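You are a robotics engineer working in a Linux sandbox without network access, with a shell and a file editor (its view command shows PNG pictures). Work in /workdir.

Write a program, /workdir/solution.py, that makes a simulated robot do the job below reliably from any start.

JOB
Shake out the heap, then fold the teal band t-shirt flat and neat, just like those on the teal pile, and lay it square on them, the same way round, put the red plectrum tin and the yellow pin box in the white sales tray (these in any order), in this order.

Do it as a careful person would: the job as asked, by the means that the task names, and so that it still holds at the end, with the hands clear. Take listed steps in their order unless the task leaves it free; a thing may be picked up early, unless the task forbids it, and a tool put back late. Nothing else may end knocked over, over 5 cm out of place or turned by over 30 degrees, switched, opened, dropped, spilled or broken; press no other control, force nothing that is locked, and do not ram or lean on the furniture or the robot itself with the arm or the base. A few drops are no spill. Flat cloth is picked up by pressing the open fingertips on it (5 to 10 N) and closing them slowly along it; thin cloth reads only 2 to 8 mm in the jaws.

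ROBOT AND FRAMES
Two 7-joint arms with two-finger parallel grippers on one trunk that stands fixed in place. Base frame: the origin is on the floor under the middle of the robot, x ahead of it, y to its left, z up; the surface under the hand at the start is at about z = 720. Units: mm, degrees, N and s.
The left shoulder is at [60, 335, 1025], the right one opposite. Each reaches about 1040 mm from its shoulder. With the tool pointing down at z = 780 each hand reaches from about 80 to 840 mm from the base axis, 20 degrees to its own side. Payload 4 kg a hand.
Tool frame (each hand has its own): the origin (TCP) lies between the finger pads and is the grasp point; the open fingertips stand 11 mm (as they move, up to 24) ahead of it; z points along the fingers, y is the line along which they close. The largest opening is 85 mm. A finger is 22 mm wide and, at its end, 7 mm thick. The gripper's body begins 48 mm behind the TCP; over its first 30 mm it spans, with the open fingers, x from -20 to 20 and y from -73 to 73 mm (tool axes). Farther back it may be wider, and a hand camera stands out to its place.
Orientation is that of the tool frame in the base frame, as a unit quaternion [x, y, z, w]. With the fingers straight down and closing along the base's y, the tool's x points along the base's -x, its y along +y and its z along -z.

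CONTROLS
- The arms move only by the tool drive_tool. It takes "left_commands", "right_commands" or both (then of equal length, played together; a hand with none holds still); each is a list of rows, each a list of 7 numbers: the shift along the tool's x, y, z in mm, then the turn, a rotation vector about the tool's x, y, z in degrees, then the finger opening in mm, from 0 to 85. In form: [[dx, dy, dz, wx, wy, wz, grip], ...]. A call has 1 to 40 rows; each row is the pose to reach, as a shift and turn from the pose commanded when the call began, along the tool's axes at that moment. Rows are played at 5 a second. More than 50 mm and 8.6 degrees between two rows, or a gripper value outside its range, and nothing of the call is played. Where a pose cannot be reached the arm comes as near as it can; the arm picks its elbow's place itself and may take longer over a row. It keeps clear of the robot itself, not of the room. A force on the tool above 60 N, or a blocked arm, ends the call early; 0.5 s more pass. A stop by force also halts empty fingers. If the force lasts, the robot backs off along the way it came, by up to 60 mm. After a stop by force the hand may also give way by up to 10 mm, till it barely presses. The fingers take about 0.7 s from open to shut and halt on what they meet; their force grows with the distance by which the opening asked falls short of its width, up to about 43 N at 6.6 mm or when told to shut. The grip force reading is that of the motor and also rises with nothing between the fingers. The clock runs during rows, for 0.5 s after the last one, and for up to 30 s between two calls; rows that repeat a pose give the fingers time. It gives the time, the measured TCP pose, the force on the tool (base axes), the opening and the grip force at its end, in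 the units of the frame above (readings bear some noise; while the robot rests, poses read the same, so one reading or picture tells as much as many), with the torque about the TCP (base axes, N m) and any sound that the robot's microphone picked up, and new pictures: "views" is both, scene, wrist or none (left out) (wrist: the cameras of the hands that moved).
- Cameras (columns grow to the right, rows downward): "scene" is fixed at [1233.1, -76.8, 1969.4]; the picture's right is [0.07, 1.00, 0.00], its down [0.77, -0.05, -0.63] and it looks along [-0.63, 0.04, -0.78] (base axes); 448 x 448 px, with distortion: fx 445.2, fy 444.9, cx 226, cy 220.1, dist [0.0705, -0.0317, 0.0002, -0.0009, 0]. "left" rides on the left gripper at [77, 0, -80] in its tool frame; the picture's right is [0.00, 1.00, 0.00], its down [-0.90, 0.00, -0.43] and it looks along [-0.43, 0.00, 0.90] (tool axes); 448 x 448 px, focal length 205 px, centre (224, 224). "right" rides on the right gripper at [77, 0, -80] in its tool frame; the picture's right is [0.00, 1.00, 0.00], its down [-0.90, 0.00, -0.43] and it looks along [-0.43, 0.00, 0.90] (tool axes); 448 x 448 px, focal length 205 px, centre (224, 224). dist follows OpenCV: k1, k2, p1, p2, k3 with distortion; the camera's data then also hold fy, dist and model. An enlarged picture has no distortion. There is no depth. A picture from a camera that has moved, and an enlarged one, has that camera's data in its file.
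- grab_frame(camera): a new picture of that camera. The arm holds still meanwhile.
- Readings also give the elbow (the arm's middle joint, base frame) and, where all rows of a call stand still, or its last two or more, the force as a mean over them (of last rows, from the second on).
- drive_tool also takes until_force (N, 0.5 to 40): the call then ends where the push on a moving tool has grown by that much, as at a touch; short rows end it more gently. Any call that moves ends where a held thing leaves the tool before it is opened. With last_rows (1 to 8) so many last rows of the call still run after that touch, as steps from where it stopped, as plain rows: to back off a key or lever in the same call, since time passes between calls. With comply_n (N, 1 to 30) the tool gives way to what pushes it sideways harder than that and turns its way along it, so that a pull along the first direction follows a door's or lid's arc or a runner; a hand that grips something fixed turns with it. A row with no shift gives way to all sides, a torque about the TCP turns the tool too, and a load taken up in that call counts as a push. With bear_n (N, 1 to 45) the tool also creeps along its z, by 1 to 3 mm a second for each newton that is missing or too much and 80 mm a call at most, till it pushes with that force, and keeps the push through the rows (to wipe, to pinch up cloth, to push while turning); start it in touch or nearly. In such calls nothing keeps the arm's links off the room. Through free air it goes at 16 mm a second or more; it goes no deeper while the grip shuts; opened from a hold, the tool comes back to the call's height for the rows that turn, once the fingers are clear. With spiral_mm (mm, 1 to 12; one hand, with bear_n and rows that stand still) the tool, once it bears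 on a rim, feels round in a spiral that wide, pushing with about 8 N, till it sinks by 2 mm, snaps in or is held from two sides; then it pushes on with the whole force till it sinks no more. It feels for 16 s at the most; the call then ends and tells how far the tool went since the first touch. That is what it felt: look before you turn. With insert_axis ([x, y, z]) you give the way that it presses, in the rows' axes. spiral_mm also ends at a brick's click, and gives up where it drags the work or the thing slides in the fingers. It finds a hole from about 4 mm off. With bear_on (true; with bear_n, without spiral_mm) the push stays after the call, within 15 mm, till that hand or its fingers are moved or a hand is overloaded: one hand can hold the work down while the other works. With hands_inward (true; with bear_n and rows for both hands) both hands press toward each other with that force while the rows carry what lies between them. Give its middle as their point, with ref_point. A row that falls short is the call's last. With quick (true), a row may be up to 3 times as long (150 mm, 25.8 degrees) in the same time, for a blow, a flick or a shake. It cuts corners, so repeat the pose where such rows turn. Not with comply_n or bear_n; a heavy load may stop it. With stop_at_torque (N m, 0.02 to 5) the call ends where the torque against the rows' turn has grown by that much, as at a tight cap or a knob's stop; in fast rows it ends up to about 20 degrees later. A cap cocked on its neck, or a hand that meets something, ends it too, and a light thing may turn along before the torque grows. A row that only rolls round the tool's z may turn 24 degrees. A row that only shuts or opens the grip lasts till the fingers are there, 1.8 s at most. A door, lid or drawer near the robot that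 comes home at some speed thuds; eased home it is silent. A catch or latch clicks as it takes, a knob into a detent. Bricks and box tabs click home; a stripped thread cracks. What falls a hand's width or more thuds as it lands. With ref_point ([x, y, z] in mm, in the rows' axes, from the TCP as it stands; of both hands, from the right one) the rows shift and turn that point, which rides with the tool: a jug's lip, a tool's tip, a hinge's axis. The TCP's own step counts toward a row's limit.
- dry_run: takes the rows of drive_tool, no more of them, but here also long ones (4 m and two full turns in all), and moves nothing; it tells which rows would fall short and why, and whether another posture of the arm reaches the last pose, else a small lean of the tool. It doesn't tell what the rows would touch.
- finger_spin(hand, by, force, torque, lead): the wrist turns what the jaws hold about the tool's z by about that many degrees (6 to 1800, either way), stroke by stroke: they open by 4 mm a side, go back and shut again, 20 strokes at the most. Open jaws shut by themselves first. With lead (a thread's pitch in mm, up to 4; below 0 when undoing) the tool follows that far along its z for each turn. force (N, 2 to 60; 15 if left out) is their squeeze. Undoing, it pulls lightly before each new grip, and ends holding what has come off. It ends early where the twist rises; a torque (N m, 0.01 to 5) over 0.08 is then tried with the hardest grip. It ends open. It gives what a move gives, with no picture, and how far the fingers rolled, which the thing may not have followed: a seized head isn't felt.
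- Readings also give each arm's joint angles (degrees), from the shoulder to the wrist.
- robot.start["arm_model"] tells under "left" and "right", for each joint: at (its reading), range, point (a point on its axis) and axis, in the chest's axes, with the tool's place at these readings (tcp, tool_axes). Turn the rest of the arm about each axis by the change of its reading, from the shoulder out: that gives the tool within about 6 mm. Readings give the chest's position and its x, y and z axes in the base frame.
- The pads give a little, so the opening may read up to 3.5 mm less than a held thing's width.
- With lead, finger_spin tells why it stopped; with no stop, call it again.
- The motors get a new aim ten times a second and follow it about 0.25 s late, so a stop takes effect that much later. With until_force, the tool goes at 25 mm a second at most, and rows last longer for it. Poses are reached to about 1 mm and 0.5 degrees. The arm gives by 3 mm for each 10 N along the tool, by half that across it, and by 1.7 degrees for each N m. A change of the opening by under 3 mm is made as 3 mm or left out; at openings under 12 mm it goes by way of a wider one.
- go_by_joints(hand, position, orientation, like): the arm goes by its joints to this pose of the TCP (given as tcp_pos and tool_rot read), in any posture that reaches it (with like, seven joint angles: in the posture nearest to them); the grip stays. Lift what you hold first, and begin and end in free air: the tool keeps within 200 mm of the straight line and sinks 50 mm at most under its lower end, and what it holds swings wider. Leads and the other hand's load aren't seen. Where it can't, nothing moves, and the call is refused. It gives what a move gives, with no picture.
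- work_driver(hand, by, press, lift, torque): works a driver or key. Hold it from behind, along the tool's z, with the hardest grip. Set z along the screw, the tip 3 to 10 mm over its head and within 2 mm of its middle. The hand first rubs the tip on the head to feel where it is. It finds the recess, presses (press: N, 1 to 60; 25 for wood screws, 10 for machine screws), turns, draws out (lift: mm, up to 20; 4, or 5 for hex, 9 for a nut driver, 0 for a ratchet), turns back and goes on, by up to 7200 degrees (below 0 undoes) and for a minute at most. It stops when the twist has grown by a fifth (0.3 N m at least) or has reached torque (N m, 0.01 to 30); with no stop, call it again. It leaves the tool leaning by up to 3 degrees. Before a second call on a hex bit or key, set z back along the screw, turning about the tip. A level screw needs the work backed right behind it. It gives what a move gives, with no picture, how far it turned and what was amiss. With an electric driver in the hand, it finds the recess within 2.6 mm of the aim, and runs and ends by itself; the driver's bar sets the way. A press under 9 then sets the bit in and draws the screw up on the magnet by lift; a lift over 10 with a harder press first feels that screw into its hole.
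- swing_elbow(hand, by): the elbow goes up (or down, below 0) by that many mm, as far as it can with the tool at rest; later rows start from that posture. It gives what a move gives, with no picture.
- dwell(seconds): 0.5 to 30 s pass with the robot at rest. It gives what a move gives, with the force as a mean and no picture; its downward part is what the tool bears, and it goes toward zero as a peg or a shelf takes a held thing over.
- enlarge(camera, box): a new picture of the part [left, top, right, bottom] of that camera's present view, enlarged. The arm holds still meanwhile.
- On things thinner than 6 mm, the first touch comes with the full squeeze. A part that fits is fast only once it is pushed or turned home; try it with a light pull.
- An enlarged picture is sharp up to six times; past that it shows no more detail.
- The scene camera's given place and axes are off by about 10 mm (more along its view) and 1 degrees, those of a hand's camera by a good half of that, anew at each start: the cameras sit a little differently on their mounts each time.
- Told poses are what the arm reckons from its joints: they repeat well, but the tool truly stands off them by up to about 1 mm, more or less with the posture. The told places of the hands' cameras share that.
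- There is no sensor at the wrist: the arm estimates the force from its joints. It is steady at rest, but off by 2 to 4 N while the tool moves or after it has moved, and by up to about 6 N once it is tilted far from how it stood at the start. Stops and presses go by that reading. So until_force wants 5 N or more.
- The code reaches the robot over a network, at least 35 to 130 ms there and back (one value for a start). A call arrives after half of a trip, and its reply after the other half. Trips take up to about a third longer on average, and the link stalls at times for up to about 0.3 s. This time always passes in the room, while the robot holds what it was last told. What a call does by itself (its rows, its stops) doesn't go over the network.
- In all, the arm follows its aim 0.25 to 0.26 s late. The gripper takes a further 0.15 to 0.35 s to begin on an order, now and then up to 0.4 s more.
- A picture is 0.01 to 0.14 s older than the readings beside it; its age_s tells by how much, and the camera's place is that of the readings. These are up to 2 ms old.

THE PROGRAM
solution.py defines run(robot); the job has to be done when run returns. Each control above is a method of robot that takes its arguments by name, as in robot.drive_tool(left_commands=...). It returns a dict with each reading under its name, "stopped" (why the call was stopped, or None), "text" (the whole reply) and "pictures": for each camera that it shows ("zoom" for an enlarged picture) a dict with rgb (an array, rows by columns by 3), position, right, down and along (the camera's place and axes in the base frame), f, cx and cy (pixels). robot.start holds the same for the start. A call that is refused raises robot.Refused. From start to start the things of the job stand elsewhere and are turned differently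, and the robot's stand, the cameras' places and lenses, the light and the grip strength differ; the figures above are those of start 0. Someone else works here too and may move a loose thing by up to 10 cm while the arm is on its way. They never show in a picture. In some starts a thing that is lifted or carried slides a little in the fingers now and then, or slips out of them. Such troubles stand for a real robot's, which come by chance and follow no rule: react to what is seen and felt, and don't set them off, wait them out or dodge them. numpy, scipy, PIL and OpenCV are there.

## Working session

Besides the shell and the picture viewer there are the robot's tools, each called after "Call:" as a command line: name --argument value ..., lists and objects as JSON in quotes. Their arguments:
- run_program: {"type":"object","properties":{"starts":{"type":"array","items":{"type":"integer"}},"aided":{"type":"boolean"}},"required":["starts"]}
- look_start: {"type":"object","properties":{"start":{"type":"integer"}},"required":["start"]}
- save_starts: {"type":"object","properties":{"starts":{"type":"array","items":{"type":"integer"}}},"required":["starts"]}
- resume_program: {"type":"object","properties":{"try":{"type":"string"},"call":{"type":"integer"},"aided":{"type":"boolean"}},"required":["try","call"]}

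Start 0 reads:
time_s: 0.0
left_tcp_pos: [518.3, 162.4, 1026.6]
left_tool_rot: [0.0, 1.0, 0.0, -0.001]
left_ft_force: [0.0, 0.0, 0.0]
left_moment: [0.0, 0.0, 0.0]
left_opening: 85.2
left_grasp_force: 0.0
left_joint angles: [-3.9, 31.1, -41.1, 75.9, 20.1, 80.3, 143.6]
left_elbow: [273.0, 352.0, 1386.9]
right_tcp_pos: [495.4, -321.4, 1004.9]
right_tool_rot: [0.0, 1.0, 0.0, 0.0]
right_ft_force: [0.0, 0.0, 0.0]
right_moment: [0.0, 0.0, 0.0]
right_opening: 85.2
right_grasp_force: 0.0
right_joint angles: [-42.2, 41.0, -78.6, 88.9, 40.3, 83.4, 141.6]
right_elbow: [253.9, -520.1, 1346.2]
chest position: [0.1, -0.0, 1024.8]
chest axes: [[1.0, 0.0, 0.0], [0.0, 1.0, 0.0], [0.0, 0.0, 1.0]]
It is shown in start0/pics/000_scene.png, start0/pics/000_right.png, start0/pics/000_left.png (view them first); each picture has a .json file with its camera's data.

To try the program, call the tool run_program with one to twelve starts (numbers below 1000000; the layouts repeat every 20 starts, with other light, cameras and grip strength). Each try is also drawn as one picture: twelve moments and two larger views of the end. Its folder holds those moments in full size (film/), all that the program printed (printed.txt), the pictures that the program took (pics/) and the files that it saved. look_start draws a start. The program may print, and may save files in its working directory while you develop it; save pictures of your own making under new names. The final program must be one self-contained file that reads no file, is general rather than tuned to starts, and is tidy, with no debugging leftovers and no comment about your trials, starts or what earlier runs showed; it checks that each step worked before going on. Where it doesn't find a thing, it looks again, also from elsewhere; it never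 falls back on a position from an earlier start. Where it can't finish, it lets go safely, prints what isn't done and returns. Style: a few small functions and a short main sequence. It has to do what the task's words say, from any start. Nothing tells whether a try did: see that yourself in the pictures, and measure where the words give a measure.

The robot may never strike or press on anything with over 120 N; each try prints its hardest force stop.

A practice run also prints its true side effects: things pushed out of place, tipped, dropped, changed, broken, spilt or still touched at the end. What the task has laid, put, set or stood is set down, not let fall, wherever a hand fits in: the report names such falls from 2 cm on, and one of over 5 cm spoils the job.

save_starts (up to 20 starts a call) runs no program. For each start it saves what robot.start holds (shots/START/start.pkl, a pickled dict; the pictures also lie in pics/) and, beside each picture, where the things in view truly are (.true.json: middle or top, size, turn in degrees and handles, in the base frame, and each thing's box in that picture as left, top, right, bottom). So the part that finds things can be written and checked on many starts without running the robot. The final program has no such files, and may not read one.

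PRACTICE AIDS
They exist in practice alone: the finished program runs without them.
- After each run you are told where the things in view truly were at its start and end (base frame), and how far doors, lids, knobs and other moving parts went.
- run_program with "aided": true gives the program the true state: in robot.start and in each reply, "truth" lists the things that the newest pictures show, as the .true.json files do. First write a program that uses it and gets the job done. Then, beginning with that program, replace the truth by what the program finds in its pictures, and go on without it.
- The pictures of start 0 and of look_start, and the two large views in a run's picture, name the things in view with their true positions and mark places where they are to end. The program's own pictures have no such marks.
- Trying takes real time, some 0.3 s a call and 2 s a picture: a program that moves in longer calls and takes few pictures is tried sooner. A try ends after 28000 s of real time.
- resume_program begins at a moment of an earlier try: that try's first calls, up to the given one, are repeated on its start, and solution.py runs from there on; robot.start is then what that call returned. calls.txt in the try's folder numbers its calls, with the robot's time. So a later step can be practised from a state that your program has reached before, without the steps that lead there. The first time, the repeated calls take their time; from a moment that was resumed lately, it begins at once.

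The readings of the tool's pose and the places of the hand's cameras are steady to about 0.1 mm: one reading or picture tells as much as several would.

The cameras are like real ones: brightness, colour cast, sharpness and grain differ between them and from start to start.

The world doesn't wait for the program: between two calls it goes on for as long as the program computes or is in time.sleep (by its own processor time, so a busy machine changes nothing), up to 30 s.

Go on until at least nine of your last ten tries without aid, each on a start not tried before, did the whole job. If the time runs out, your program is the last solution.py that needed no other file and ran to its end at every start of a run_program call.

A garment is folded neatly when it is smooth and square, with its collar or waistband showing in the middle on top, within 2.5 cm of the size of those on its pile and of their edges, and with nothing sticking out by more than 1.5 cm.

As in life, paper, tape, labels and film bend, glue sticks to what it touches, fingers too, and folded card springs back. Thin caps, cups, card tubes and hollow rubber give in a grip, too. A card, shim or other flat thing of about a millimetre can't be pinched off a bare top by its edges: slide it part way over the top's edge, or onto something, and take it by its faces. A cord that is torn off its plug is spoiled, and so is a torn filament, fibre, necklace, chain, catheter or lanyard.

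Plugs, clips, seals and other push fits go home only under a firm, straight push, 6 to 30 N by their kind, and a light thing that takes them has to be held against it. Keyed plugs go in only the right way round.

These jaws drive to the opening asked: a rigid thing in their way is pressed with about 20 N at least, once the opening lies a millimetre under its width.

```bash
cd /workdir; ls -laR . | head -50; cat start0/pics/*.json; nproc; free -g; python3 -c "import cv2, scipy, numpy; print(cv2.__version__, scipy.__version__, numpy.__version__)"; pip list 2>/dev/null
```

```text
.:
total 16
drwxr-xr-x  4 agent agent 4096 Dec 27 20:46 .
drwxr-xr-x 22 root  root  4096 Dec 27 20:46 ..
drwxr-xr-x  2 agent agent 4096 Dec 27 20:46 pics
drwxr-xr-x  3 agent agent 4096 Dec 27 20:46 start0

./pics:
total 8
drwxr-xr-x 2 agent agent 4096 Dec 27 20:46 .
drwxr-xr-x 4 agent agent 4096 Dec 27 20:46 ..

./start0:
total 12
drwxr-xr-x 3 agent agent 4096 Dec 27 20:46 .
drwxr-xr-x 4 agent agent 4096 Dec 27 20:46 ..
drwxr-xr-x 2 agent agent 4096 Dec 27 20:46 pics

./start0/pics:
total 796
drwxr-xr-x 2 agent agent   4096 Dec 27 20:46 .
drwxr-xr-x 3 agent agent   4096 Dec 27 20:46 ..
-rw-r--r-- 1 agent agent    195 Jan  1  1970 000_left.json
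-rw-r--r-- 1 agent agent 245341 Jan  1  1970 000_left.png
-rw-r--r-- 1 agent agent    193 Jan  1  1970 000_right.json
-rw-r--r-- 1 agent agent 281683 Jan  1  1970 000_right.png
-rw-r--r-- 1 agent agent    274 Jan  1  1970 000_scene.json
-rw-r--r-- 1 agent agent 262856 Jan  1  1970 000_scene.png
{"position": [441.8, 162.8, 1106.3], "right": [-0.0005, 1.0, -0.0005], "down": [0.9026, 0.0006, 0.4305], "along": [0.4305, -0.0003, -0.9026], "f": 205.1, "cx": 224.0, "cy": 224.0, "age_s": 0.018}{"position": [418.4, -320.7, 1084.6], "right": [-0.0014, 1.0, 0.0005], "down": [0.9024, 0.001, 0.4309], "along": [0.4309, 0.0011, -0.9024], "f": 205.1, "cx": 224.0, "cy": 224.0, "age_s": 0.038}{"position": [1233.1, -76.8, 1969.4], "right": [0.0664, 0.9978, 0.0], "down": [0.7743, -0.0515, -0.6308], "along": [-0.6294, 0.0419, -0.776], "f": 445.2, "cx": 226.0, "cy": 220.1, "fy": 444.9, "dist": [0.0705, -0.0317, 0.0002, -0.0009, 0], "model": "radial", "age_s": 0.076}2
               total        used        free      shared  buff/cache   available
Mem:               3           0           3           0           0           3
Swap:              0           0           0
4.12.0 1.16.1 2.3.5
```

View /workdir/start0/pics/000_scene.png

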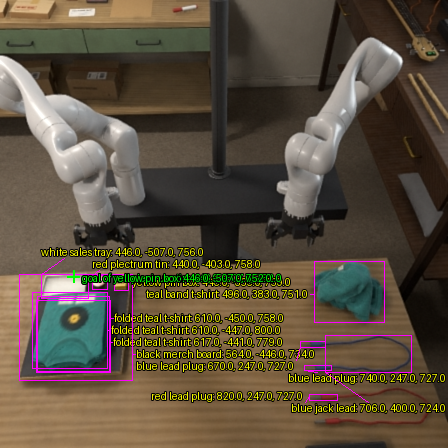

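View /workdir/start0/pics/000_right.png

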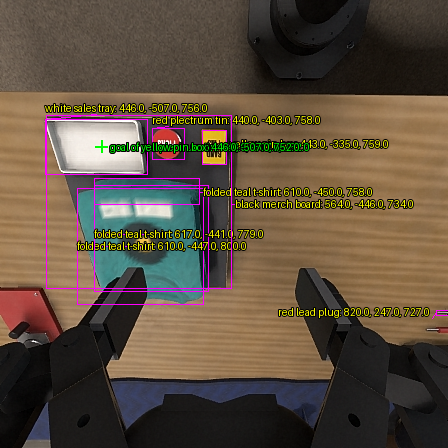

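View /workdir/start0/pics/000_left.png

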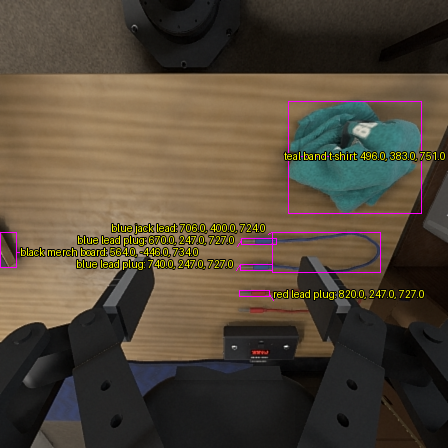

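Call:
save_starts --starts '[0,1,2,3,4,5,6,7,8,9,10,11,12,13,14,15,16,17,18,19]'

```text
shots/0: start.pkl, pics/000_scene.true.json, pics/000_right.true.json, pics/000_left.true.json
shots/1: start.pkl, pics/000_scene.true.json, pics/000_right.true.json, pics/000_left.true.json
shots/2: start.pkl, pics/000_scene.true.json, pics/000_right.true.json, pics/000_left.true.json
shots/3: start.pkl, pics/000_scene.true.json, pics/000_right.true.json, pics/000_left.true.json
shots/4: start.pkl, pics/000_scene.true.json, pics/000_right.true.json, pics/000_left.true.json
shots/5: start.pkl, pics/000_scene.true.json, pics/000_right.true.json, pics/000_left.true.json
shots/6: start.pkl, pics/000_scene.true.json, pics/000_right.true.json, pics/000_left.true.json
shots/7: start.pkl, pics/000_scene.true.json, pics/000_right.true.json, pics/000_left.true.json
shots/8: start.pkl, pics/000_scene.true.json, pics/000_right.true.json, pics/000_left.true.json
shots/9: start.pkl, pics/000_scene.true.json, pics/000_right.true.json, pics/000_left.true.json
shots/10: start.pkl, pics/000_scene.true.json, pics/000_right.true.json, pics/000_left.true.json
shots/11: start.pkl, pics/000_scene.true.json, pics/000_right.true.json, pics/000_left.true.json
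shots/12: start.pkl, pics/000_scene.true.json, pics/000_right.true.json, pics/000_left.true.json
shots/13: start.pkl, pics/000_scene.true.json, pics/000_right.true.json, pics/000_left.true.json
shots/14: start.pkl, pics/000_scene.true.json, pics/000_right.true.json, pics/000_left.true.json
shots/15: start.pkl, pics/000_scene.true.json, pics/000_right.true.json, pics/000_left.true.json
shots/16: start.pkl, pics/000_scene.true.json, pics/000_right.true.json, pics/000_left.true.json
shots/17: start.pkl, pics/000_scene.true.json, pics/000_right.true.json, pics/000_left.true.json
shots/18: start.pkl, pics/000_scene.true.json, pics/000_right.true.json, pics/000_left.true.json
shots/19: start.pkl, pics/000_scene.true.json, pics/000_right.true.json, pics/000_left.true.json
```

```bash
cd /workdir; ls shots/0 shots/0/pics; cat shots/0/pics/000_scene.true.json; echo; python3 -c "
import pickle,numpy as np
s=pickle.load(open('shots/0/start.pkl','rb'))
for k,v in s.items():
    if k=='pictures':
        for c,p in v.items(): print(c,{kk:(vv if kk!='rgb' else vv.shape) for kk,vv in p.items()})
    else: print(k,repr(v))
"
mkdir -p v; python3 -c "
import pickle,numpy as np
from PIL import Image
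for j in range(0,20,4):
  rows=[]
  for i in range(j,j+4):
    s=pickle.load(open(f'shots/{i}/start.pkl','rb'))
    rows.append(np.vstack([s['pictures'][c]['rgb'] for c in ['scene','right','left']]))
  Image.fromarray(np.hstack(rows)).save(f'v/m{j}.png')
"
```

```text
shots/0:
pics
start.pkl

shots/0/pics:
000_left.json
000_left.png
000_left.true.json
000_right.json
000_right.png
000_right.true.json
000_scene.json
000_scene.png
000_scene.true.json
{"time_s": 0.0, "things": [{"name": "teal band t-shirt", "centre": [496.0, 383.0, 751.0], "corners": [[605.0, 420.0, 723.0], [484.0, 494.0, 722.0], [421.0, 317.0, 727.0], [520.0, 280.0, 731.0]], "top_z": 826.0, "own_corners": [[521.0, 320.0, 722.0], [497.0, 374.0, 721.0], [577.0, 446.0, 721.0], [444.0, 307.0, 721.0]], "lies_open": 0.2, "neck": [472.0, 482.0, 722.0], "box": [314, 261, 384, 322]}, {"name": "red plectrum tin", "centre": [440.0, -403.0, 758.0], "size": [42.0, 42.0, 20.0], "yaw": -90.0, "tilt": 0, "foot_top_z": [748.0, 768.0], "box": [92, 275, 107, 289]}, {"name": "tray", "top": [446.0, -507.0, 752.0], "size": [124.0, 69.0], "yaw": -90.0}, {"name": "yellow pin box", "centre": [443.0, -335.0, 759.0], "size": [34.0, 46.0, 22.0], "yaw": -90.0, "tilt": 0, "foot_top_z": [748.0, 770.0], "box": [114, 274, 128, 290]}, {"name": "folded teal t-shirt", "centre": [610.0, -447.0, 800.0], "size": [189.0, 229.0, 21.0], "yaw": -90.0, "tilt": 0, "foot_top_z": [790.0, 810.0], "box": [32, 292, 107, 368]}, {"name": "folded teal t-shirt", "centre": [617.0, -441.0, 779.0], "size": [189.0, 229.0, 21.0], "yaw": -89.0, "tilt": 0, "foot_top_z": [766.0, 791.0], "box": [37, 296, 109, 371]}, {"name": "folded teal t-shirt", "centre": [610.0, -450.0, 758.0], "size": [189.0, 229.0, 21.0], "yaw": -92.0, "tilt": 0, "foot_top_z": [746.0, 770.0], "box":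 [36, 300, 110, 372]}, {"name": "black merch board", "centre": [564.0, -446.0, 734.0], "size": [270.0, 320.0, 28.0], "yaw": -90.0, "tilt": 0, "foot_top_z": [720.0, 748.0], "box": [19, 274, 132, 380]}, {"name": "white sales tray", "centre": [446.0, -507.0, 756.0], "size": [130.0, 75.0, 16.0], "yaw": -90.0, "tilt": 0, "foot_top_z": [748.0, 764.0], "box": [41, 274, 88, 298]}, {"name": "blue lead plug", "centre": [670.0, 247.0, 727.0], "size": [14.0, 14.0, 34.0], "yaw": -178.0, "tilt": 90, "foot_top_z": [720.0, 734.0], "box": [300, 341, 325, 347]}, {"name": "blue lead plug", "centre": [740.0, 247.0, 727.0], "size": [14.0, 14.0, 34.0], "yaw": -1.0, "tilt": 90, "foot_top_z": [720.0, 734.0], "box": [304, 365, 331, 370]}, {"name": "blue jack lead", "centre": [706.0, 400.0, 724.0], "corners": [[740.0, 273.0, 727.0], [731.0, 501.0, 723.0], [681.0, 499.0, 723.0], [670.0, 273.0, 727.0]], "top_z": 727.0, "box": [325, 335, 411, 372]}, {"name": "red lead plug", "centre": [820.0, 247.0, 727.0], "size": [14.0, 14.0, 34.0], "yaw": -1.0, "tilt": 90, "foot_top_z": [720.0, 734.0], "box": [309, 394, 337, 400]}]}
stopped None
text 'time_s: 0.0\nleft_tcp_pos: [518.3, 162.4, 1026.6]\nleft_tool_rot: [0.0, 1.0, 0.0, -0.001]\nleft_ft_force: [0.0, 0.0, 0.0]\nleft_moment: [0.0, 0.0, 0.0]\nleft_opening: 85.2\nleft_grasp_force: 0.0\nleft_joint angles: [-3.9, 31.1, -41.1, 75.9, 20.1, 80.3, 143.6]\nleft_elbow: [273.0, 352.0, 1386.9]\nright_tcp_pos: [495.4, -321.4, 1004.9]\nright_tool_rot: [0.0, 1.0, 0.0, 0.0]\nright_ft_force: [0.0, 0.0, 0.0]\nright_moment: [0.0, 0.0, 0.0]\nright_opening: 85.2\nright_grasp_force: 0.0\nright_joint angles: [-42.2, 41.0, -78.6, 88.9, 40.3, 83.4, 141.6]\nright_elbow: [253.9, -520.1, 1346.2]\nchest position: [0.1, -0.0, 1024.8]\nchest axes: [[1.0, 0.0, 0.0], [0.0, 1.0, 0.0], [0.0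, 0.0, 1.0]]'
time_s 0.0
left_tcp_pos [518.3, 162.4, 1026.6]
left_tool_rot [0.0, 1.0, 0.0, -0.001]
left_ft_force [0.0, 0.0, 0.0]
left_moment [0.0, 0.0, 0.0]
left_opening 85.2
left_grasp_force 0.0
left_joint angles [-3.9, 31.1, -41.1, 75.9, 20.1, 80.3, 143.6]
left_elbow [273.0, 352.0, 1386.9]
right_tcp_pos [495.4, -321.4, 1004.9]
right_tool_rot [0.0, 1.0, 0.0, 0.0]
right_ft_force [0.0, 0.0, 0.0]
right_moment [0.0, 0.0, 0.0]
right_opening 85.2
right_grasp_force 0.0
right_joint angles [-42.2, 41.0, -78.6, 88.9, 40.3, 83.4, 141.6]
right_elbow [253.9, -520.1, 1346.2]
chest position [0.1, -0.0, 1024.8]
chest axes [[1.0, 0.0, 0.0], [0.0, 1.0, 0.0], [0.0, 0.0, 1.0]]
scene {'position': array([1233.1,  -76.8, 1969.4]), 'right': array([0.0664, 0.9978, 0.    ]), 'down': array([ 0.7743, -0.0515, -0.6308]), 'along': array([-0.6294,  0.0419, -0.776 ]), 'f': 445.2, 'cx': 226.0, 'cy': 220.1, 'fy': 444.9, 'dist': array([ 0.0705, -0.0317,  0.0002, -0.0009,  0.    ]), 'model': 'radial', 'age_s': 0.076, 'rgb': (448, 448, 3)}
right {'position': array([ 418.4, -320.7, 1084.6]), 'right': array([-1.4e-03,  1.0e+00,  5.0e-04]), 'down': array([0.9024, 0.001 , 0.4309]), 'along': array([ 0.4309,  0.0011, -0.9024]), 'f': 205.1, 'cx': 224.0, 'cy': 224.0, 'age_s': 0.038, 'rgb': (448, 448, 3)}
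left {'position': array([ 441.8,  162.8, 1106.3]), 'right': array([-5.e-04,  1.e+00, -5.e-04]), 'down': array([9.026e-01, 6.000e-04, 4.305e-01]), 'along': array([ 4.305e-01, -3.000e-04, -9.026e-01]), 'f': 205.1, 'cx': 224.0, 'cy': 224.0, 'age_s': 0.018, 'rgb': (448, 448, 3)}
arm_model {'left': {'at': [-3.91, 31.12, -41.07, 75.93, 20.1, 80.26, 143.62], 'range': [[-175.0, 175.0], [-126.0, 126.0], [-175.0, 175.0], [2.0, 145.0], [-175.0, 175.0], [-117.0, 117.0], [-175.0, 175.0]], 'point': [[60.0, 330.0, -128.4], [59.6, 335.4, 0.0], [167.7, 349.1, 180.1], [272.9, 351.5, 362.4], [435.0, 224.6, 329.1], [519.0, 162.6, 311.2], [518.7, 162.4, 143.7]], 'axis': [[0.0, 0.0, -1.0], [-0.0682, 0.9977, 0.0], [0.5156, 0.0352, 0.8561], [0.5097, 0.7905, -0.3395], [0.7934, -0.5845, -0.1698], [0.593, 0.8052, -0.0009], [-0.0011, -0.0003, -1.0]], 'slides': [False, False, False, False, False, False, False], 'tcp': [518.5, 162.3, 1.7], 'tool_axes': [[-1.0, -0.0001, 0.0011], [-0.0001, 1.0, -0.0003], [-0.0011, -0.0003, -1.0]]}, 'right': {'at': [-42.2, 41.02, -78.63, 88.89, 40.31, 83.42, 141.61], 'range': [[-175.0, 175.0], [-126.0, 126.0], [-175.0, 175.0], [2.0, 145.0], [-175.0, 175.0], [-117.0, 117.0], [-175.0, 175.0]], 'point': [[60.0, -330.0, -128.4], [56.4, -334.0, 0.0], [154.4, -431.5, 158.7], [254.0, -520.1, 321.6], [413.6, -387.3, 301.7], [495.9, -321.7, 289.6], [495.6, -321.5, 122.1]], 'axis': [[0.0, 0.0, 1.0], [0.6717, 0.7408, 0.0], [-0.4862, 0.4409, -0.7545], [-0.4155, 0.6429, 0.6435], [-0.778, -0.6177, 0.1147], [-0.6217, 0.7833, 0.001], [0.0007, -0.0007, 1.0]], 'slides': [False, False, False, False, False, False, False], 'tcp': [495.5, -321.4, -19.9], 'tool_axes': [[-1.0, -0.0008, 0.0007], [-0.0008, 1.0, 0.0007], [-0.0007, 0.0007, -1.0]]}}
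```

View /workdir/v/m0.png

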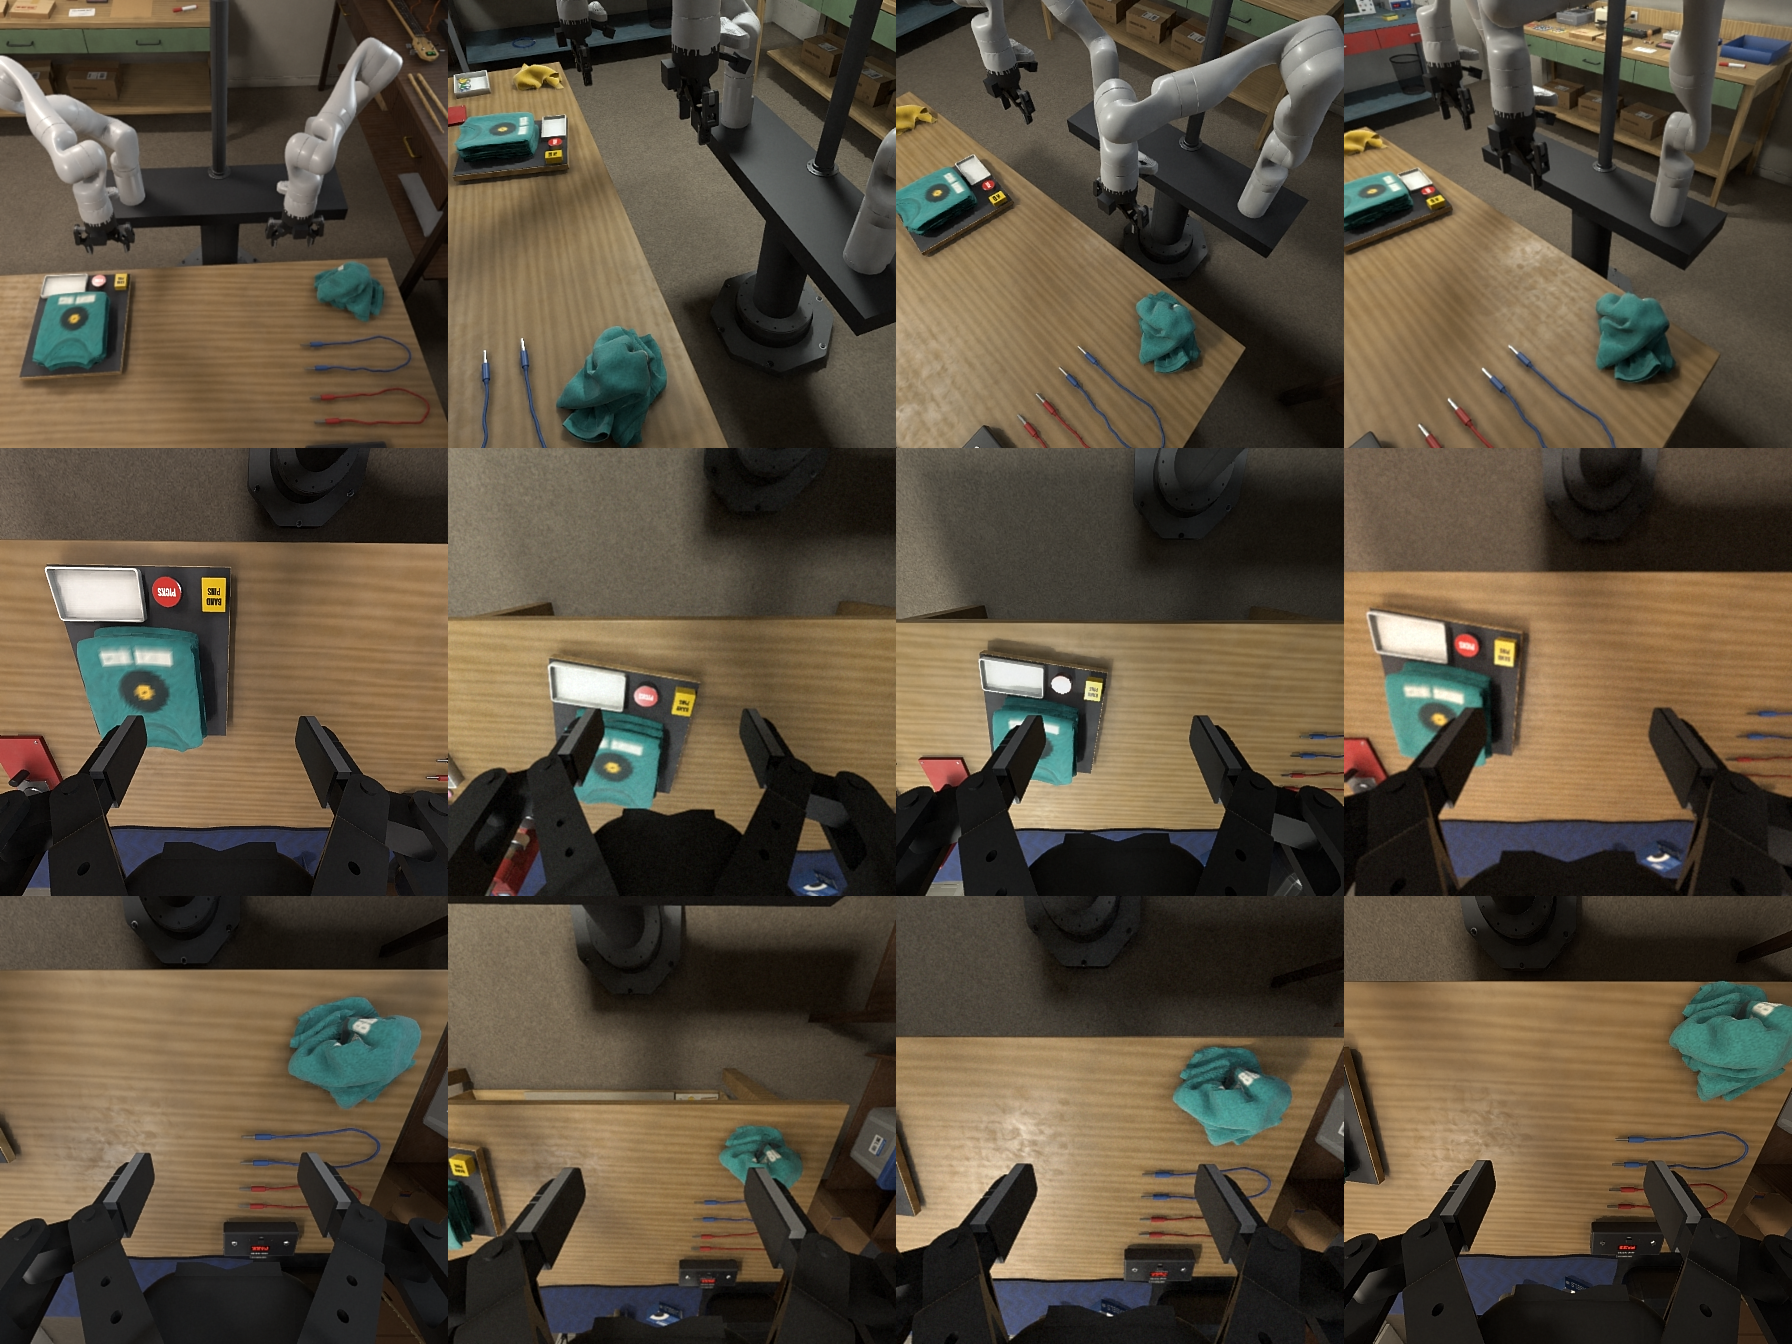

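View /workdir/v/m4.png

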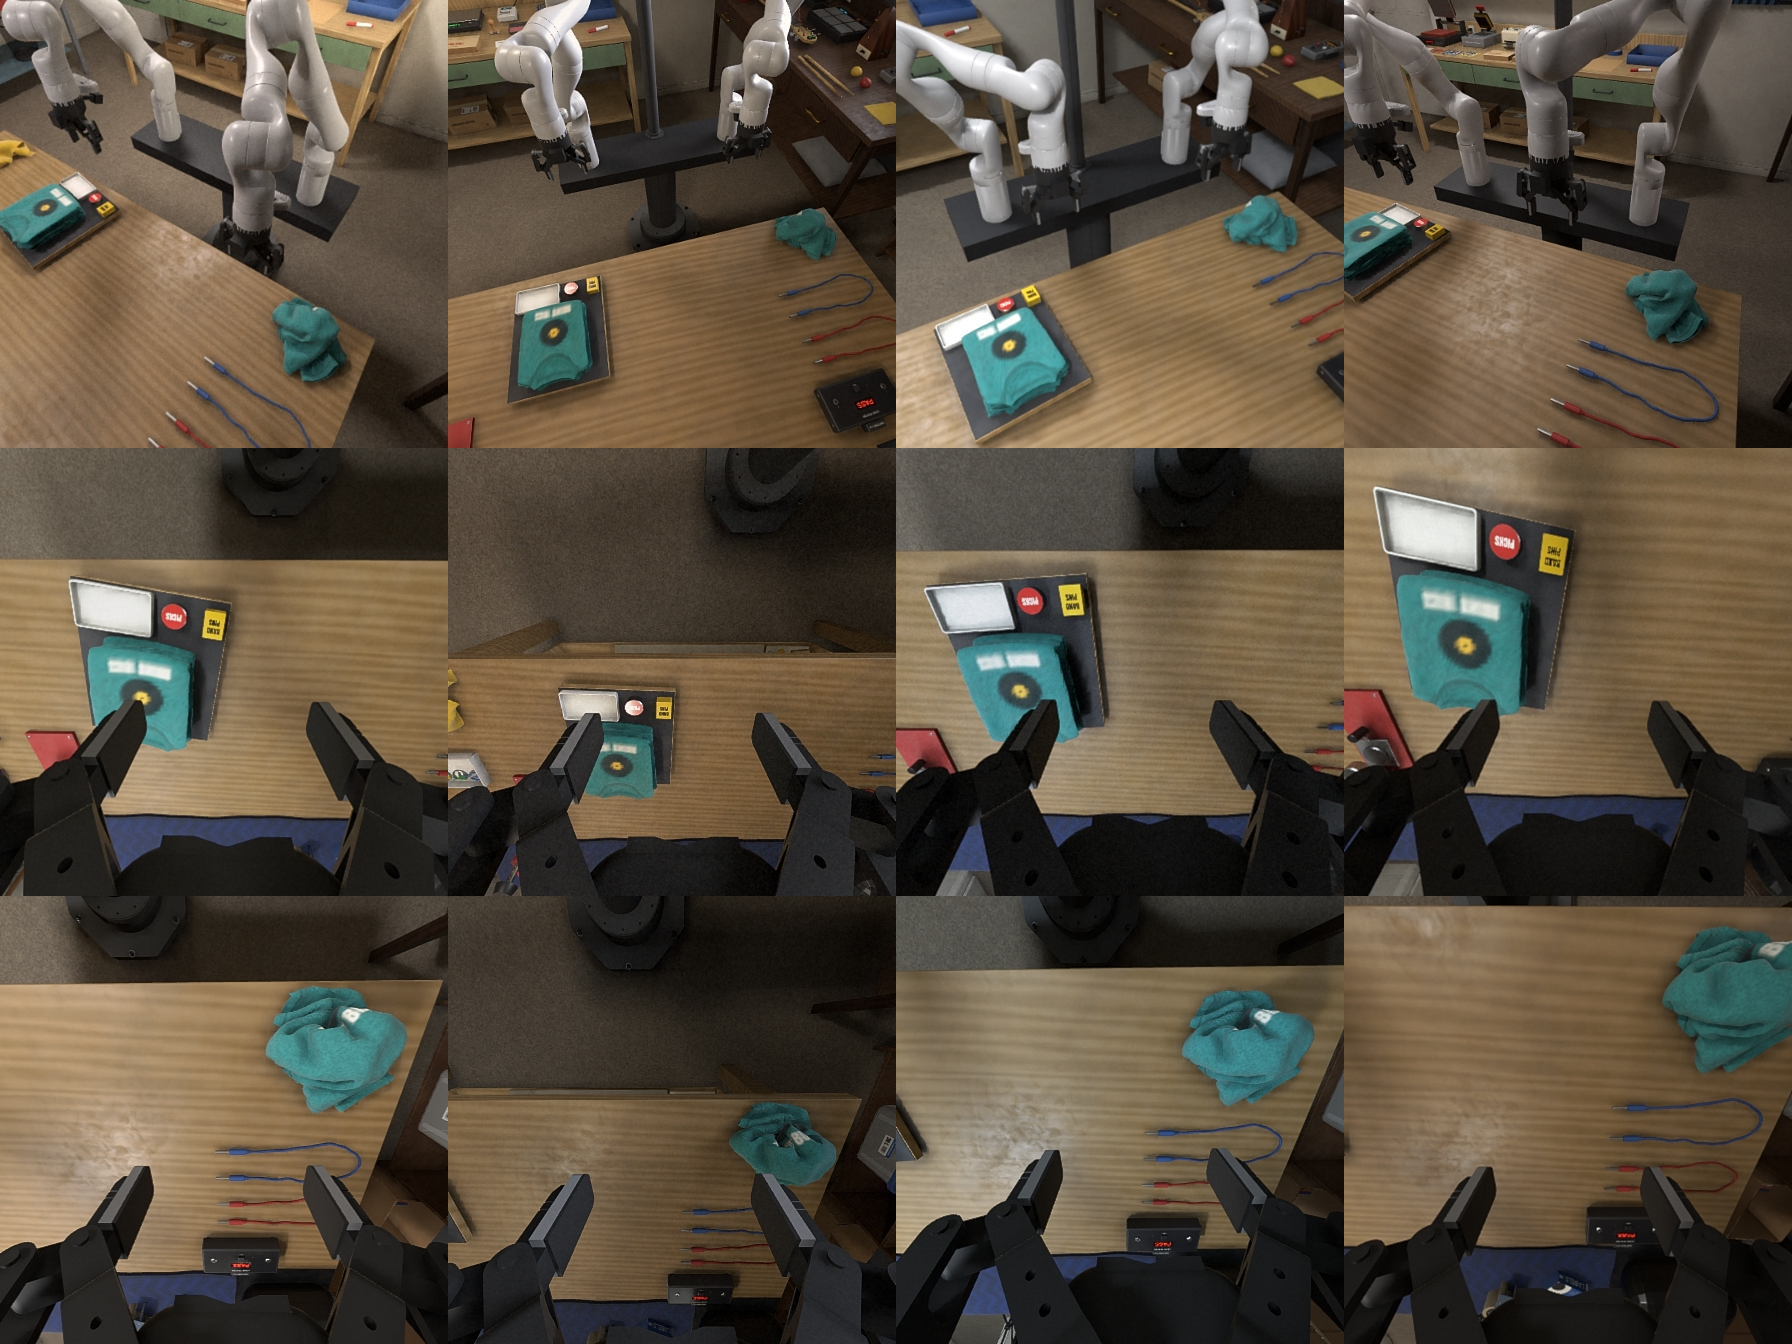

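View /workdir/v/m8.png

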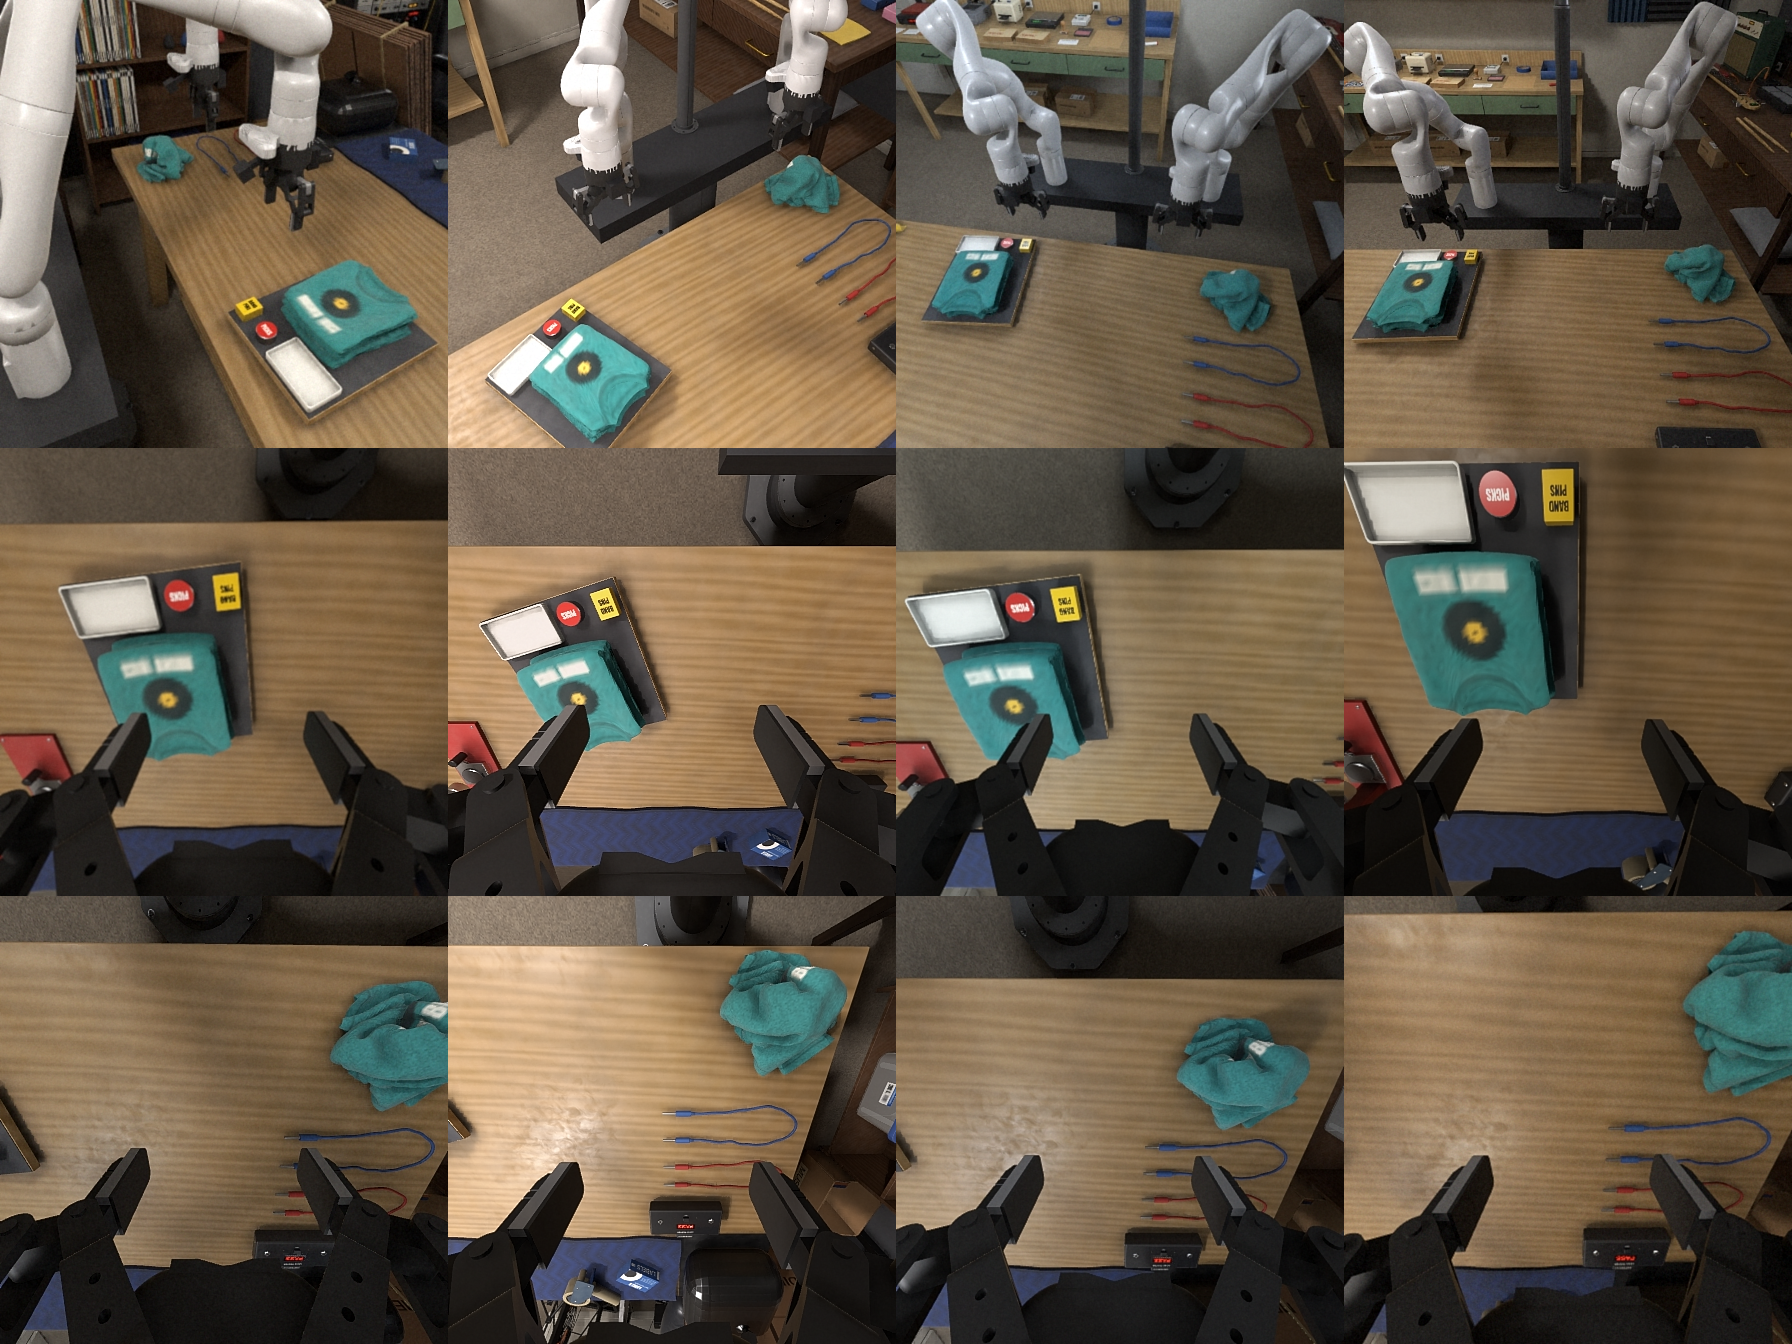

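```bash
cd /workdir; python3 -c "
import pickle,json,numpy as np
for i in range(20):
    s=pickle.load(open(f'shots/{i}/start.pkl','rb'))
    th={}
    for c in ['scene','left','right']:
        for t in json.load(open(f'shots/{i}/pics/000_{c}.true.json'))['things']:
            th.setdefault(t['name'],[])
            t.pop('box',None)
            if t not in th[t['name']]: th[t['name']].append(t)
    print(i,s['left_tcp_pos'],s['right_tcp_pos'],s['chest position'],s['pictures']['scene']['position'],s['pictures']['scene']['f'],s['pictures']['left']['f'])
    t=th['teal band t-shirt'][0]; c=np.array(t['centre']); print('   shirt',t['centre'],(np.array(t['own_corners'])-c)[:,:2].tolist(),(np.array(t['neck'])-c).tolist(),t['top_z'])
    print('   pile',[(t['centre'],t['yaw']) for t in th['folded teal t-shirt']])
    print('   ',[(n[:8],th[n][0]['centre'],th[n][0].get('yaw')) for n in ['red plectrum tin','yellow pin box','white sales tray','black merch board'] if n in th])
    if i==0: print(list(th))
    print('   ',[(n,th[n][0].get('centre')) for n in th if 'plug' in n])
"

```

```text
0 [518.3, 162.4, 1026.6] [495.4, -321.4, 1004.9] [0.1, -0.0, 1024.8] [1233.1  -76.8 1969.4] 445.2 205.1
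   shirt [496.0, 383.0, 751.0] [[25.0, -63.0], [1.0, -9.0], [81.0, 63.0], [-52.0, -76.0]] [-24.0, 99.0, -29.0] 826.0
   pile [([610.0, -447.0, 800.0], -90.0), ([617.0, -441.0, 779.0], -89.0), ([610.0, -450.0, 758.0], -92.0)]
    [('red plec', [440.0, -403.0, 758.0], -90.0), ('yellow p', [443.0, -335.0, 759.0], -90.0), ('white sa', [446.0, -507.0, 756.0], -90.0), ('black me', [564.0, -446.0, 734.0], -90.0)]
['teal band t-shirt', 'red plectrum tin', 'tray', 'yellow pin box', 'folded teal t-shirt', 'black merch board', 'white sales tray', 'blue lead plug', 'blue jack lead', 'red lead plug']
    [('blue lead plug', [670.0, 247.0, 727.0]), ('red lead plug', [820.0, 247.0, 727.0])]
1 [424.0, 178.1, 1089.6] [529.9, -335.7, 983.5] [-0.1, -0.0, 1024.8] [ 699.6  807.5 1505.3] 431.8 205.1
   shirt [663.0, 411.0, 751.0] [[3.0, -68.0], [-2.0, -10.0], [98.0, 35.0], [-74.0, -55.0]] [8.0, 100.0, -29.0] 827.0
   pile [([804.0, -458.0, 800.0], -100.0), ([809.0, -462.0, 779.0], -99.0), ([802.0, -466.0, 758.0], -102.0)]
    [('red plec', [644.0, -385.0, 758.0], -101.0), ('yellow p', [659.0, -319.0, 759.0], -101.0), ('white sa', [632.0, -489.0, 756.0], -101.0), ('black me', [759.0, -449.0, 734.0], -101.0)]
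    []
2 [523.7, 144.5, 1034.6] [461.2, -287.9, 1066.6] [-0.1, -0.1, 1024.7] [ 863.2  445.1 1730.8] 345.3 205.1
   shirt [577.0, 356.0, 751.0] [[7.0, -67.0], [-1.0, -9.0], [96.0, 41.0], [-71.0, -59.0]] [2.0, 101.0, -29.0] 827.0
   pile [([751.0, -479.0, 800.0], -99.0)]
    [('red plec', [591.0, -409.0, 758.0], -100.0), ('yellow p', [605.0, -342.0, 759.0], -100.0), ('white sa', [580.0, -512.0, 756.0], -100.0), ('black me', [707.0, -471.0, 734.0], -100.0)]
    [('blue lead plug', [770.0, 247.0, 727.0])]
3 [507.0, 194.3, 1044.4] [442.9, -123.0, 1049.0] [-0.0, -0.0, 1024.7] [ 915.3  698.3 1447.1] 358.4 205.1
   shirt [465.0, 482.0, 751.0] [[2.0, -68.0], [-2.0, -9.0], [99.0, 33.0], [-75.0, -54.0]] [10.0, 100.0, -29.0] 826.0
   pile [([651.0, -377.0, 800.0], -100.0), ([657.0, -380.0, 779.0], -99.0), ([650.0, -385.0, 758.0], -101.0)]
    [('red plec', [491.0, -306.0, 758.0], -100.0), ('yellow p', [505.0, -239.0, 759.0], -100.0), ('white sa', [480.0, -409.0, 756.0], -100.0), ('black me', [607.0, -368.0, 734.0], -100.0)]
    [('blue lead plug', [670.0, 347.0, 727.0])]
4 [556.4, 373.4, 1008.3] [505.0, -201.0, 1040.1] [-0.0, 0.0, 1024.8] [ 910.3  561.3 1634.4] 335.6 205.1
   shirt [520.0, 545.0, 751.0] [[5.0, -67.0], [-2.0, -9.0], [97.0, 39.0], [-72.0, -58.0]] [5.0, 101.0, -29.0] 826.0
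   pile [([668.0, -359.0, 800.0], -99.0), ([673.0, -361.0, 779.0], -98.0), ([667.0, -367.0, 758.0], -101.0)]
    [('red plec', [507.0, -289.0, 758.0], -99.0), ('yellow p', [520.0, -223.0, 759.0], -99.0), ('white sa', [497.0, -393.0, 756.0], -99.0), ('black me', [623.0, -351.0, 734.0], -99.0)]
    [('blue lead plug', [720.0, 397.0, 727.0]), ('red lead plug', [870.0, 397.0, 727.0])]
5 [513.5, 177.6, 1027.7] [474.9, -359.7, 1075.5] [0.1, -0.0, 1024.7] [1199.5 -235.1 1728. ] 315.7 205.1
   shirt [669.0, 402.0, 751.0] [[0.0, -68.0], [-2.0, -9.0], [99.0, 31.0], [-76.0, -52.0]] [12.0, 100.0, -29.0] 826.0Traceback (most recent call last):
  File "<string>", line 13, in <module>
    print('   pile',[(t['centre'],t['yaw']) for t in th['folded teal t-shirt']])
                                                     ~~^^^^^^^^^^^^^^^^^^^^^^^
KeyError: 'folded teal t-shirt'
```

```bash
cd /workdir; python3 -c "
import pickle,json,numpy as np
for i in range(20):
    s=pickle.load(open(f'shots/{i}/start.pkl','rb'))
    th={}
    for c in ['scene','left','right']:
        for t in json.load(open(f'shots/{i}/pics/000_{c}.true.json'))['things']:
            th.setdefault(t['name'],[])
            t.pop('box',None)
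            if t not in th[t['name']]: th[t['name']].append(t)
    print(i,s['left_tcp_pos'],s['right_tcp_pos'],s['pictures']['scene']['position'],s['pictures']['scene']['f'])
    t=th['teal band t-shirt'][0]; c=np.array(t['centre']); n=np.array(t['neck'])-c; print('   shirt',t['centre'],round(np.degrees(np.arctan2(n[1],n[0]))),t['top_z'], 'board',[(th[n][0]['centre'],th[n][0].get('yaw')) for n in ['black merch board','white sales tray'] if n in th],[(n[:4],[q.get('centre') for q in th[n]]) for n in th if 'plug' in n], [n for n in th if not any(k in n for k in ['plug','lead','teal','tray','board','tin','pin box'])])
"

```

```text
0 [518.3, 162.4, 1026.6] [495.4, -321.4, 1004.9] [1233.1  -76.8 1969.4] 445.2
   shirt [496.0, 383.0, 751.0] 104 826.0 board [([564.0, -446.0, 734.0], -90.0), ([446.0, -507.0, 756.0], -90.0)] [('blue', [[670.0, 247.0, 727.0], [740.0, 247.0, 727.0]]), ('red ', [[820.0, 247.0, 727.0]])] []
1 [424.0, 178.1, 1089.6] [529.9, -335.7, 983.5] [ 699.6  807.5 1505.3] 431.8
   shirt [663.0, 411.0, 751.0] 85 827.0 board [([759.0, -449.0, 734.0], -101.0), ([632.0, -489.0, 756.0], -101.0)] [] []
2 [523.7, 144.5, 1034.6] [461.2, -287.9, 1066.6] [ 863.2  445.1 1730.8] 345.3
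   shirt [577.0, 356.0, 751.0] 89 827.0 board [([707.0, -471.0, 734.0], -100.0), ([580.0, -512.0, 756.0], -100.0)] [('blue', [[770.0, 247.0, 727.0]])] []
3 [507.0, 194.3, 1044.4] [442.9, -123.0, 1049.0] [ 915.3  698.3 1447.1] 358.4
   shirt [465.0, 482.0, 751.0] 84 826.0 board [([607.0, -368.0, 734.0], -100.0), ([480.0, -409.0, 756.0], -100.0)] [('blue', [[670.0, 347.0, 727.0], [740.0, 347.0, 727.0]])] []
4 [556.4, 373.4, 1008.3] [505.0, -201.0, 1040.1] [ 910.3  561.3 1634.4] 335.6
   shirt [520.0, 545.0, 751.0] 87 826.0 board [([623.0, -351.0, 734.0], -99.0), ([497.0, -393.0, 756.0], -99.0)] [('blue', [[720.0, 397.0, 727.0], [790.0, 397.0, 727.0]]), ('red ', [[870.0, 397.0, 727.0]])] []
5 [513.5, 177.6, 1027.7] [474.9, -359.7, 1075.5] [1199.5 -235.1 1728. ] 315.7
   shirt [669.0, 402.0, 751.0] 83 826.0 board [([674.0, -555.0, 756.0], -93.0)] [] []
6 [520.8, 153.8, 1035.5] [474.0, -266.2, 1034.9] [1313.3 -535.1 1791.2] 491.4
   shirt [494.0, 366.0, 751.0] 90 827.0 board [([573.0, -456.0, 734.0], -86.0), ([459.0, -525.0, 756.0], -86.0)] [('blue', [[670.0, 247.0, 727.0], [740.0, 247.0, 727.0]]), ('red ', [[820.0, 247.0, 727.0]])] []
7 [500.4, 211.1, 1023.4] [494.6, -225.9, 1015.5] [1028.  481. 1466.] 354.7
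   shirt [388.0, 468.0, 751.0] 84 827.0 board [([502.0, -382.0, 734.0], -101.0), ([375.0, -422.0, 756.0], -101.0)] [('blue', [[570.0, 347.0, 727.0], [640.0, 347.0, 727.0]]), ('red ', [[720.0, 347.0, 727.0], [780.0, 347.0, 727.0]])] []
8 [537.3, 78.3, 990.0] [514.7, -357.0, 997.2] [ 151.7 -903.3 1437.5] 444.8
   shirt [501.0, 359.0, 751.0] 96 826.0 board [([594.0, -450.0, 734.0], -84.0), ([483.0, -524.0, 756.0], -84.0)] [('blue', [[670.0, 247.0, 727.0], [740.0, 247.0, 727.0]]), ('red ', [[820.0, 247.0, 727.0]])] []
9 [452.3, -82.6, 1079.1] [380.0, -539.7, 1062.3] [1103.7 -915.9 1946.8] 575.8
   shirt [371.0, 114.0, 751.0] 85 826.0 board [([509.0, -726.0, 734.0], -74.0), ([414.0, -818.0, 756.0], -74.0)] [('blue', [[570.0, -53.0, 727.0], [640.0, -53.0, 727.0]]), ('red ', [[720.0, -53.0, 727.0]])] []
10 [507.7, 195.9, 1014.1] [488.3, -240.0, 993.3] [1056.5  145.7 1666.9] 310.2
   shirt [514.0, 404.0, 751.0] 90 826.0 board [([577.0, -417.0, 734.0], -84.0), ([466.0, -491.0, 756.0], -84.0)] [('blue', [[670.0, 297.0, 727.0], [740.0, 297.0, 727.0]]), ('red ', [[820.0, 297.0, 727.0]])] []
11 [513.5, 177.4, 982.1] [553.8, -293.8, 987.2] [1163.5   37.6 1524.7] 317.9
   shirt [443.0, 443.0, 751.0] 74 827.0 board [([524.0, -409.0, 734.0], -89.0), ([407.0, -474.0, 756.0], -89.0)] [('blue', [[620.0, 297.0, 727.0], [690.0, 297.0, 727.0]]), ('red ', [[770.0, 297.0, 727.0], [830.0, 297.0, 727.0]])] []
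12 [414.4, 199.4, 1073.6] [489.3, -236.2, 1020.0] [ 773.4 -456.6 1670.7] 386.6
   shirt [460.0, 429.0, 751.0] 90 826.0 board [([547.0, -381.0, 734.0], -99.0), ([421.0, -424.0, 756.0], -99.0)] [('blue', [[620.0, 297.0, 727.0]])] []
13 [433.5, 154.1, 1086.8] [504.0, -331.1, 1001.0] [1013.1 -784.  1509. ] 378.3
   shirt [682.0, 372.0, 751.0] 92 826.0 board [([784.0, -444.0, 734.0], -75.0), ([686.0, -535.0, 756.0], -75.0)] [] []
14 [498.7, 407.0, 1060.6] [453.0, -79.7, 1086.1] [ 943.6 -127.  1679.4] 324.0
   shirt [471.0, 546.0, 751.0] 88 827.0 board [([600.0, -284.0, 734.0], -103.0), ([471.0, -319.0, 756.0], -103.0)] [('blue', [[670.0, 397.0, 727.0], [740.0, 397.0, 727.0]])] []
15 [494.3, 226.5, 1004.1] [524.3, -141.5, 983.0] [ 1127.2 -1073.8  1977.4] 598.6
   shirt [452.0, 539.0, 751.0] 92 826.0 board [([524.0, -324.0, 734.0], -89.0), ([407.0, -388.0, 756.0], -89.0)] [('blue', [[620.0, 397.0, 727.0], [690.0, 397.0, 727.0]]), ('red ', [[770.0, 397.0, 727.0]])] []
16 [375.6, -26.4, 995.6] [64.6, -801.5, 1040.6] [-425.6 -229.4 1724.2] 360.7
   shirt [641.0, -167.0, 751.0] 37 826.0 board [([110.0, -891.0, 734.0], -126.0), ([-22.0, -872.0, 756.0], -126.0)] [] []
17 [412.5, 203.7, 1085.7] [503.5, -204.4, 989.6] [1082.4 -404.3 1409.9] 356.0
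   shirt [387.0, 485.0, 751.0] 89 827.0 board [([503.0, -405.0, 734.0], -106.0), ([372.0, -433.0, 756.0], -106.0)] [('blue', [[570.0, 347.0, 727.0], [640.0, 347.0, 727.0]])] []
18 [443.2, 553.3, 1091.7] [376.3, 0.6, 1006.1] [ 610.5 -338.8 1705.2] 377.7
   shirt [327.0, 638.0, 751.0] 81 827.0 board [([428.0, -243.0, 734.0], -96.0), ([304.0, -292.0, 756.0], -96.0)] [('blue', [[520.0, 497.0, 727.0], [590.0, 497.0, 727.0]]), ('red ', [[670.0, 497.0, 727.0]])] []
19 [539.1, 65.0, 1065.4] [458.8, -291.1, 1030.7] [1163.4 -704.8 2011.2] 519.8
   shirt [623.0, 314.0, 751.0] 88 827.0 board [] [] []
```

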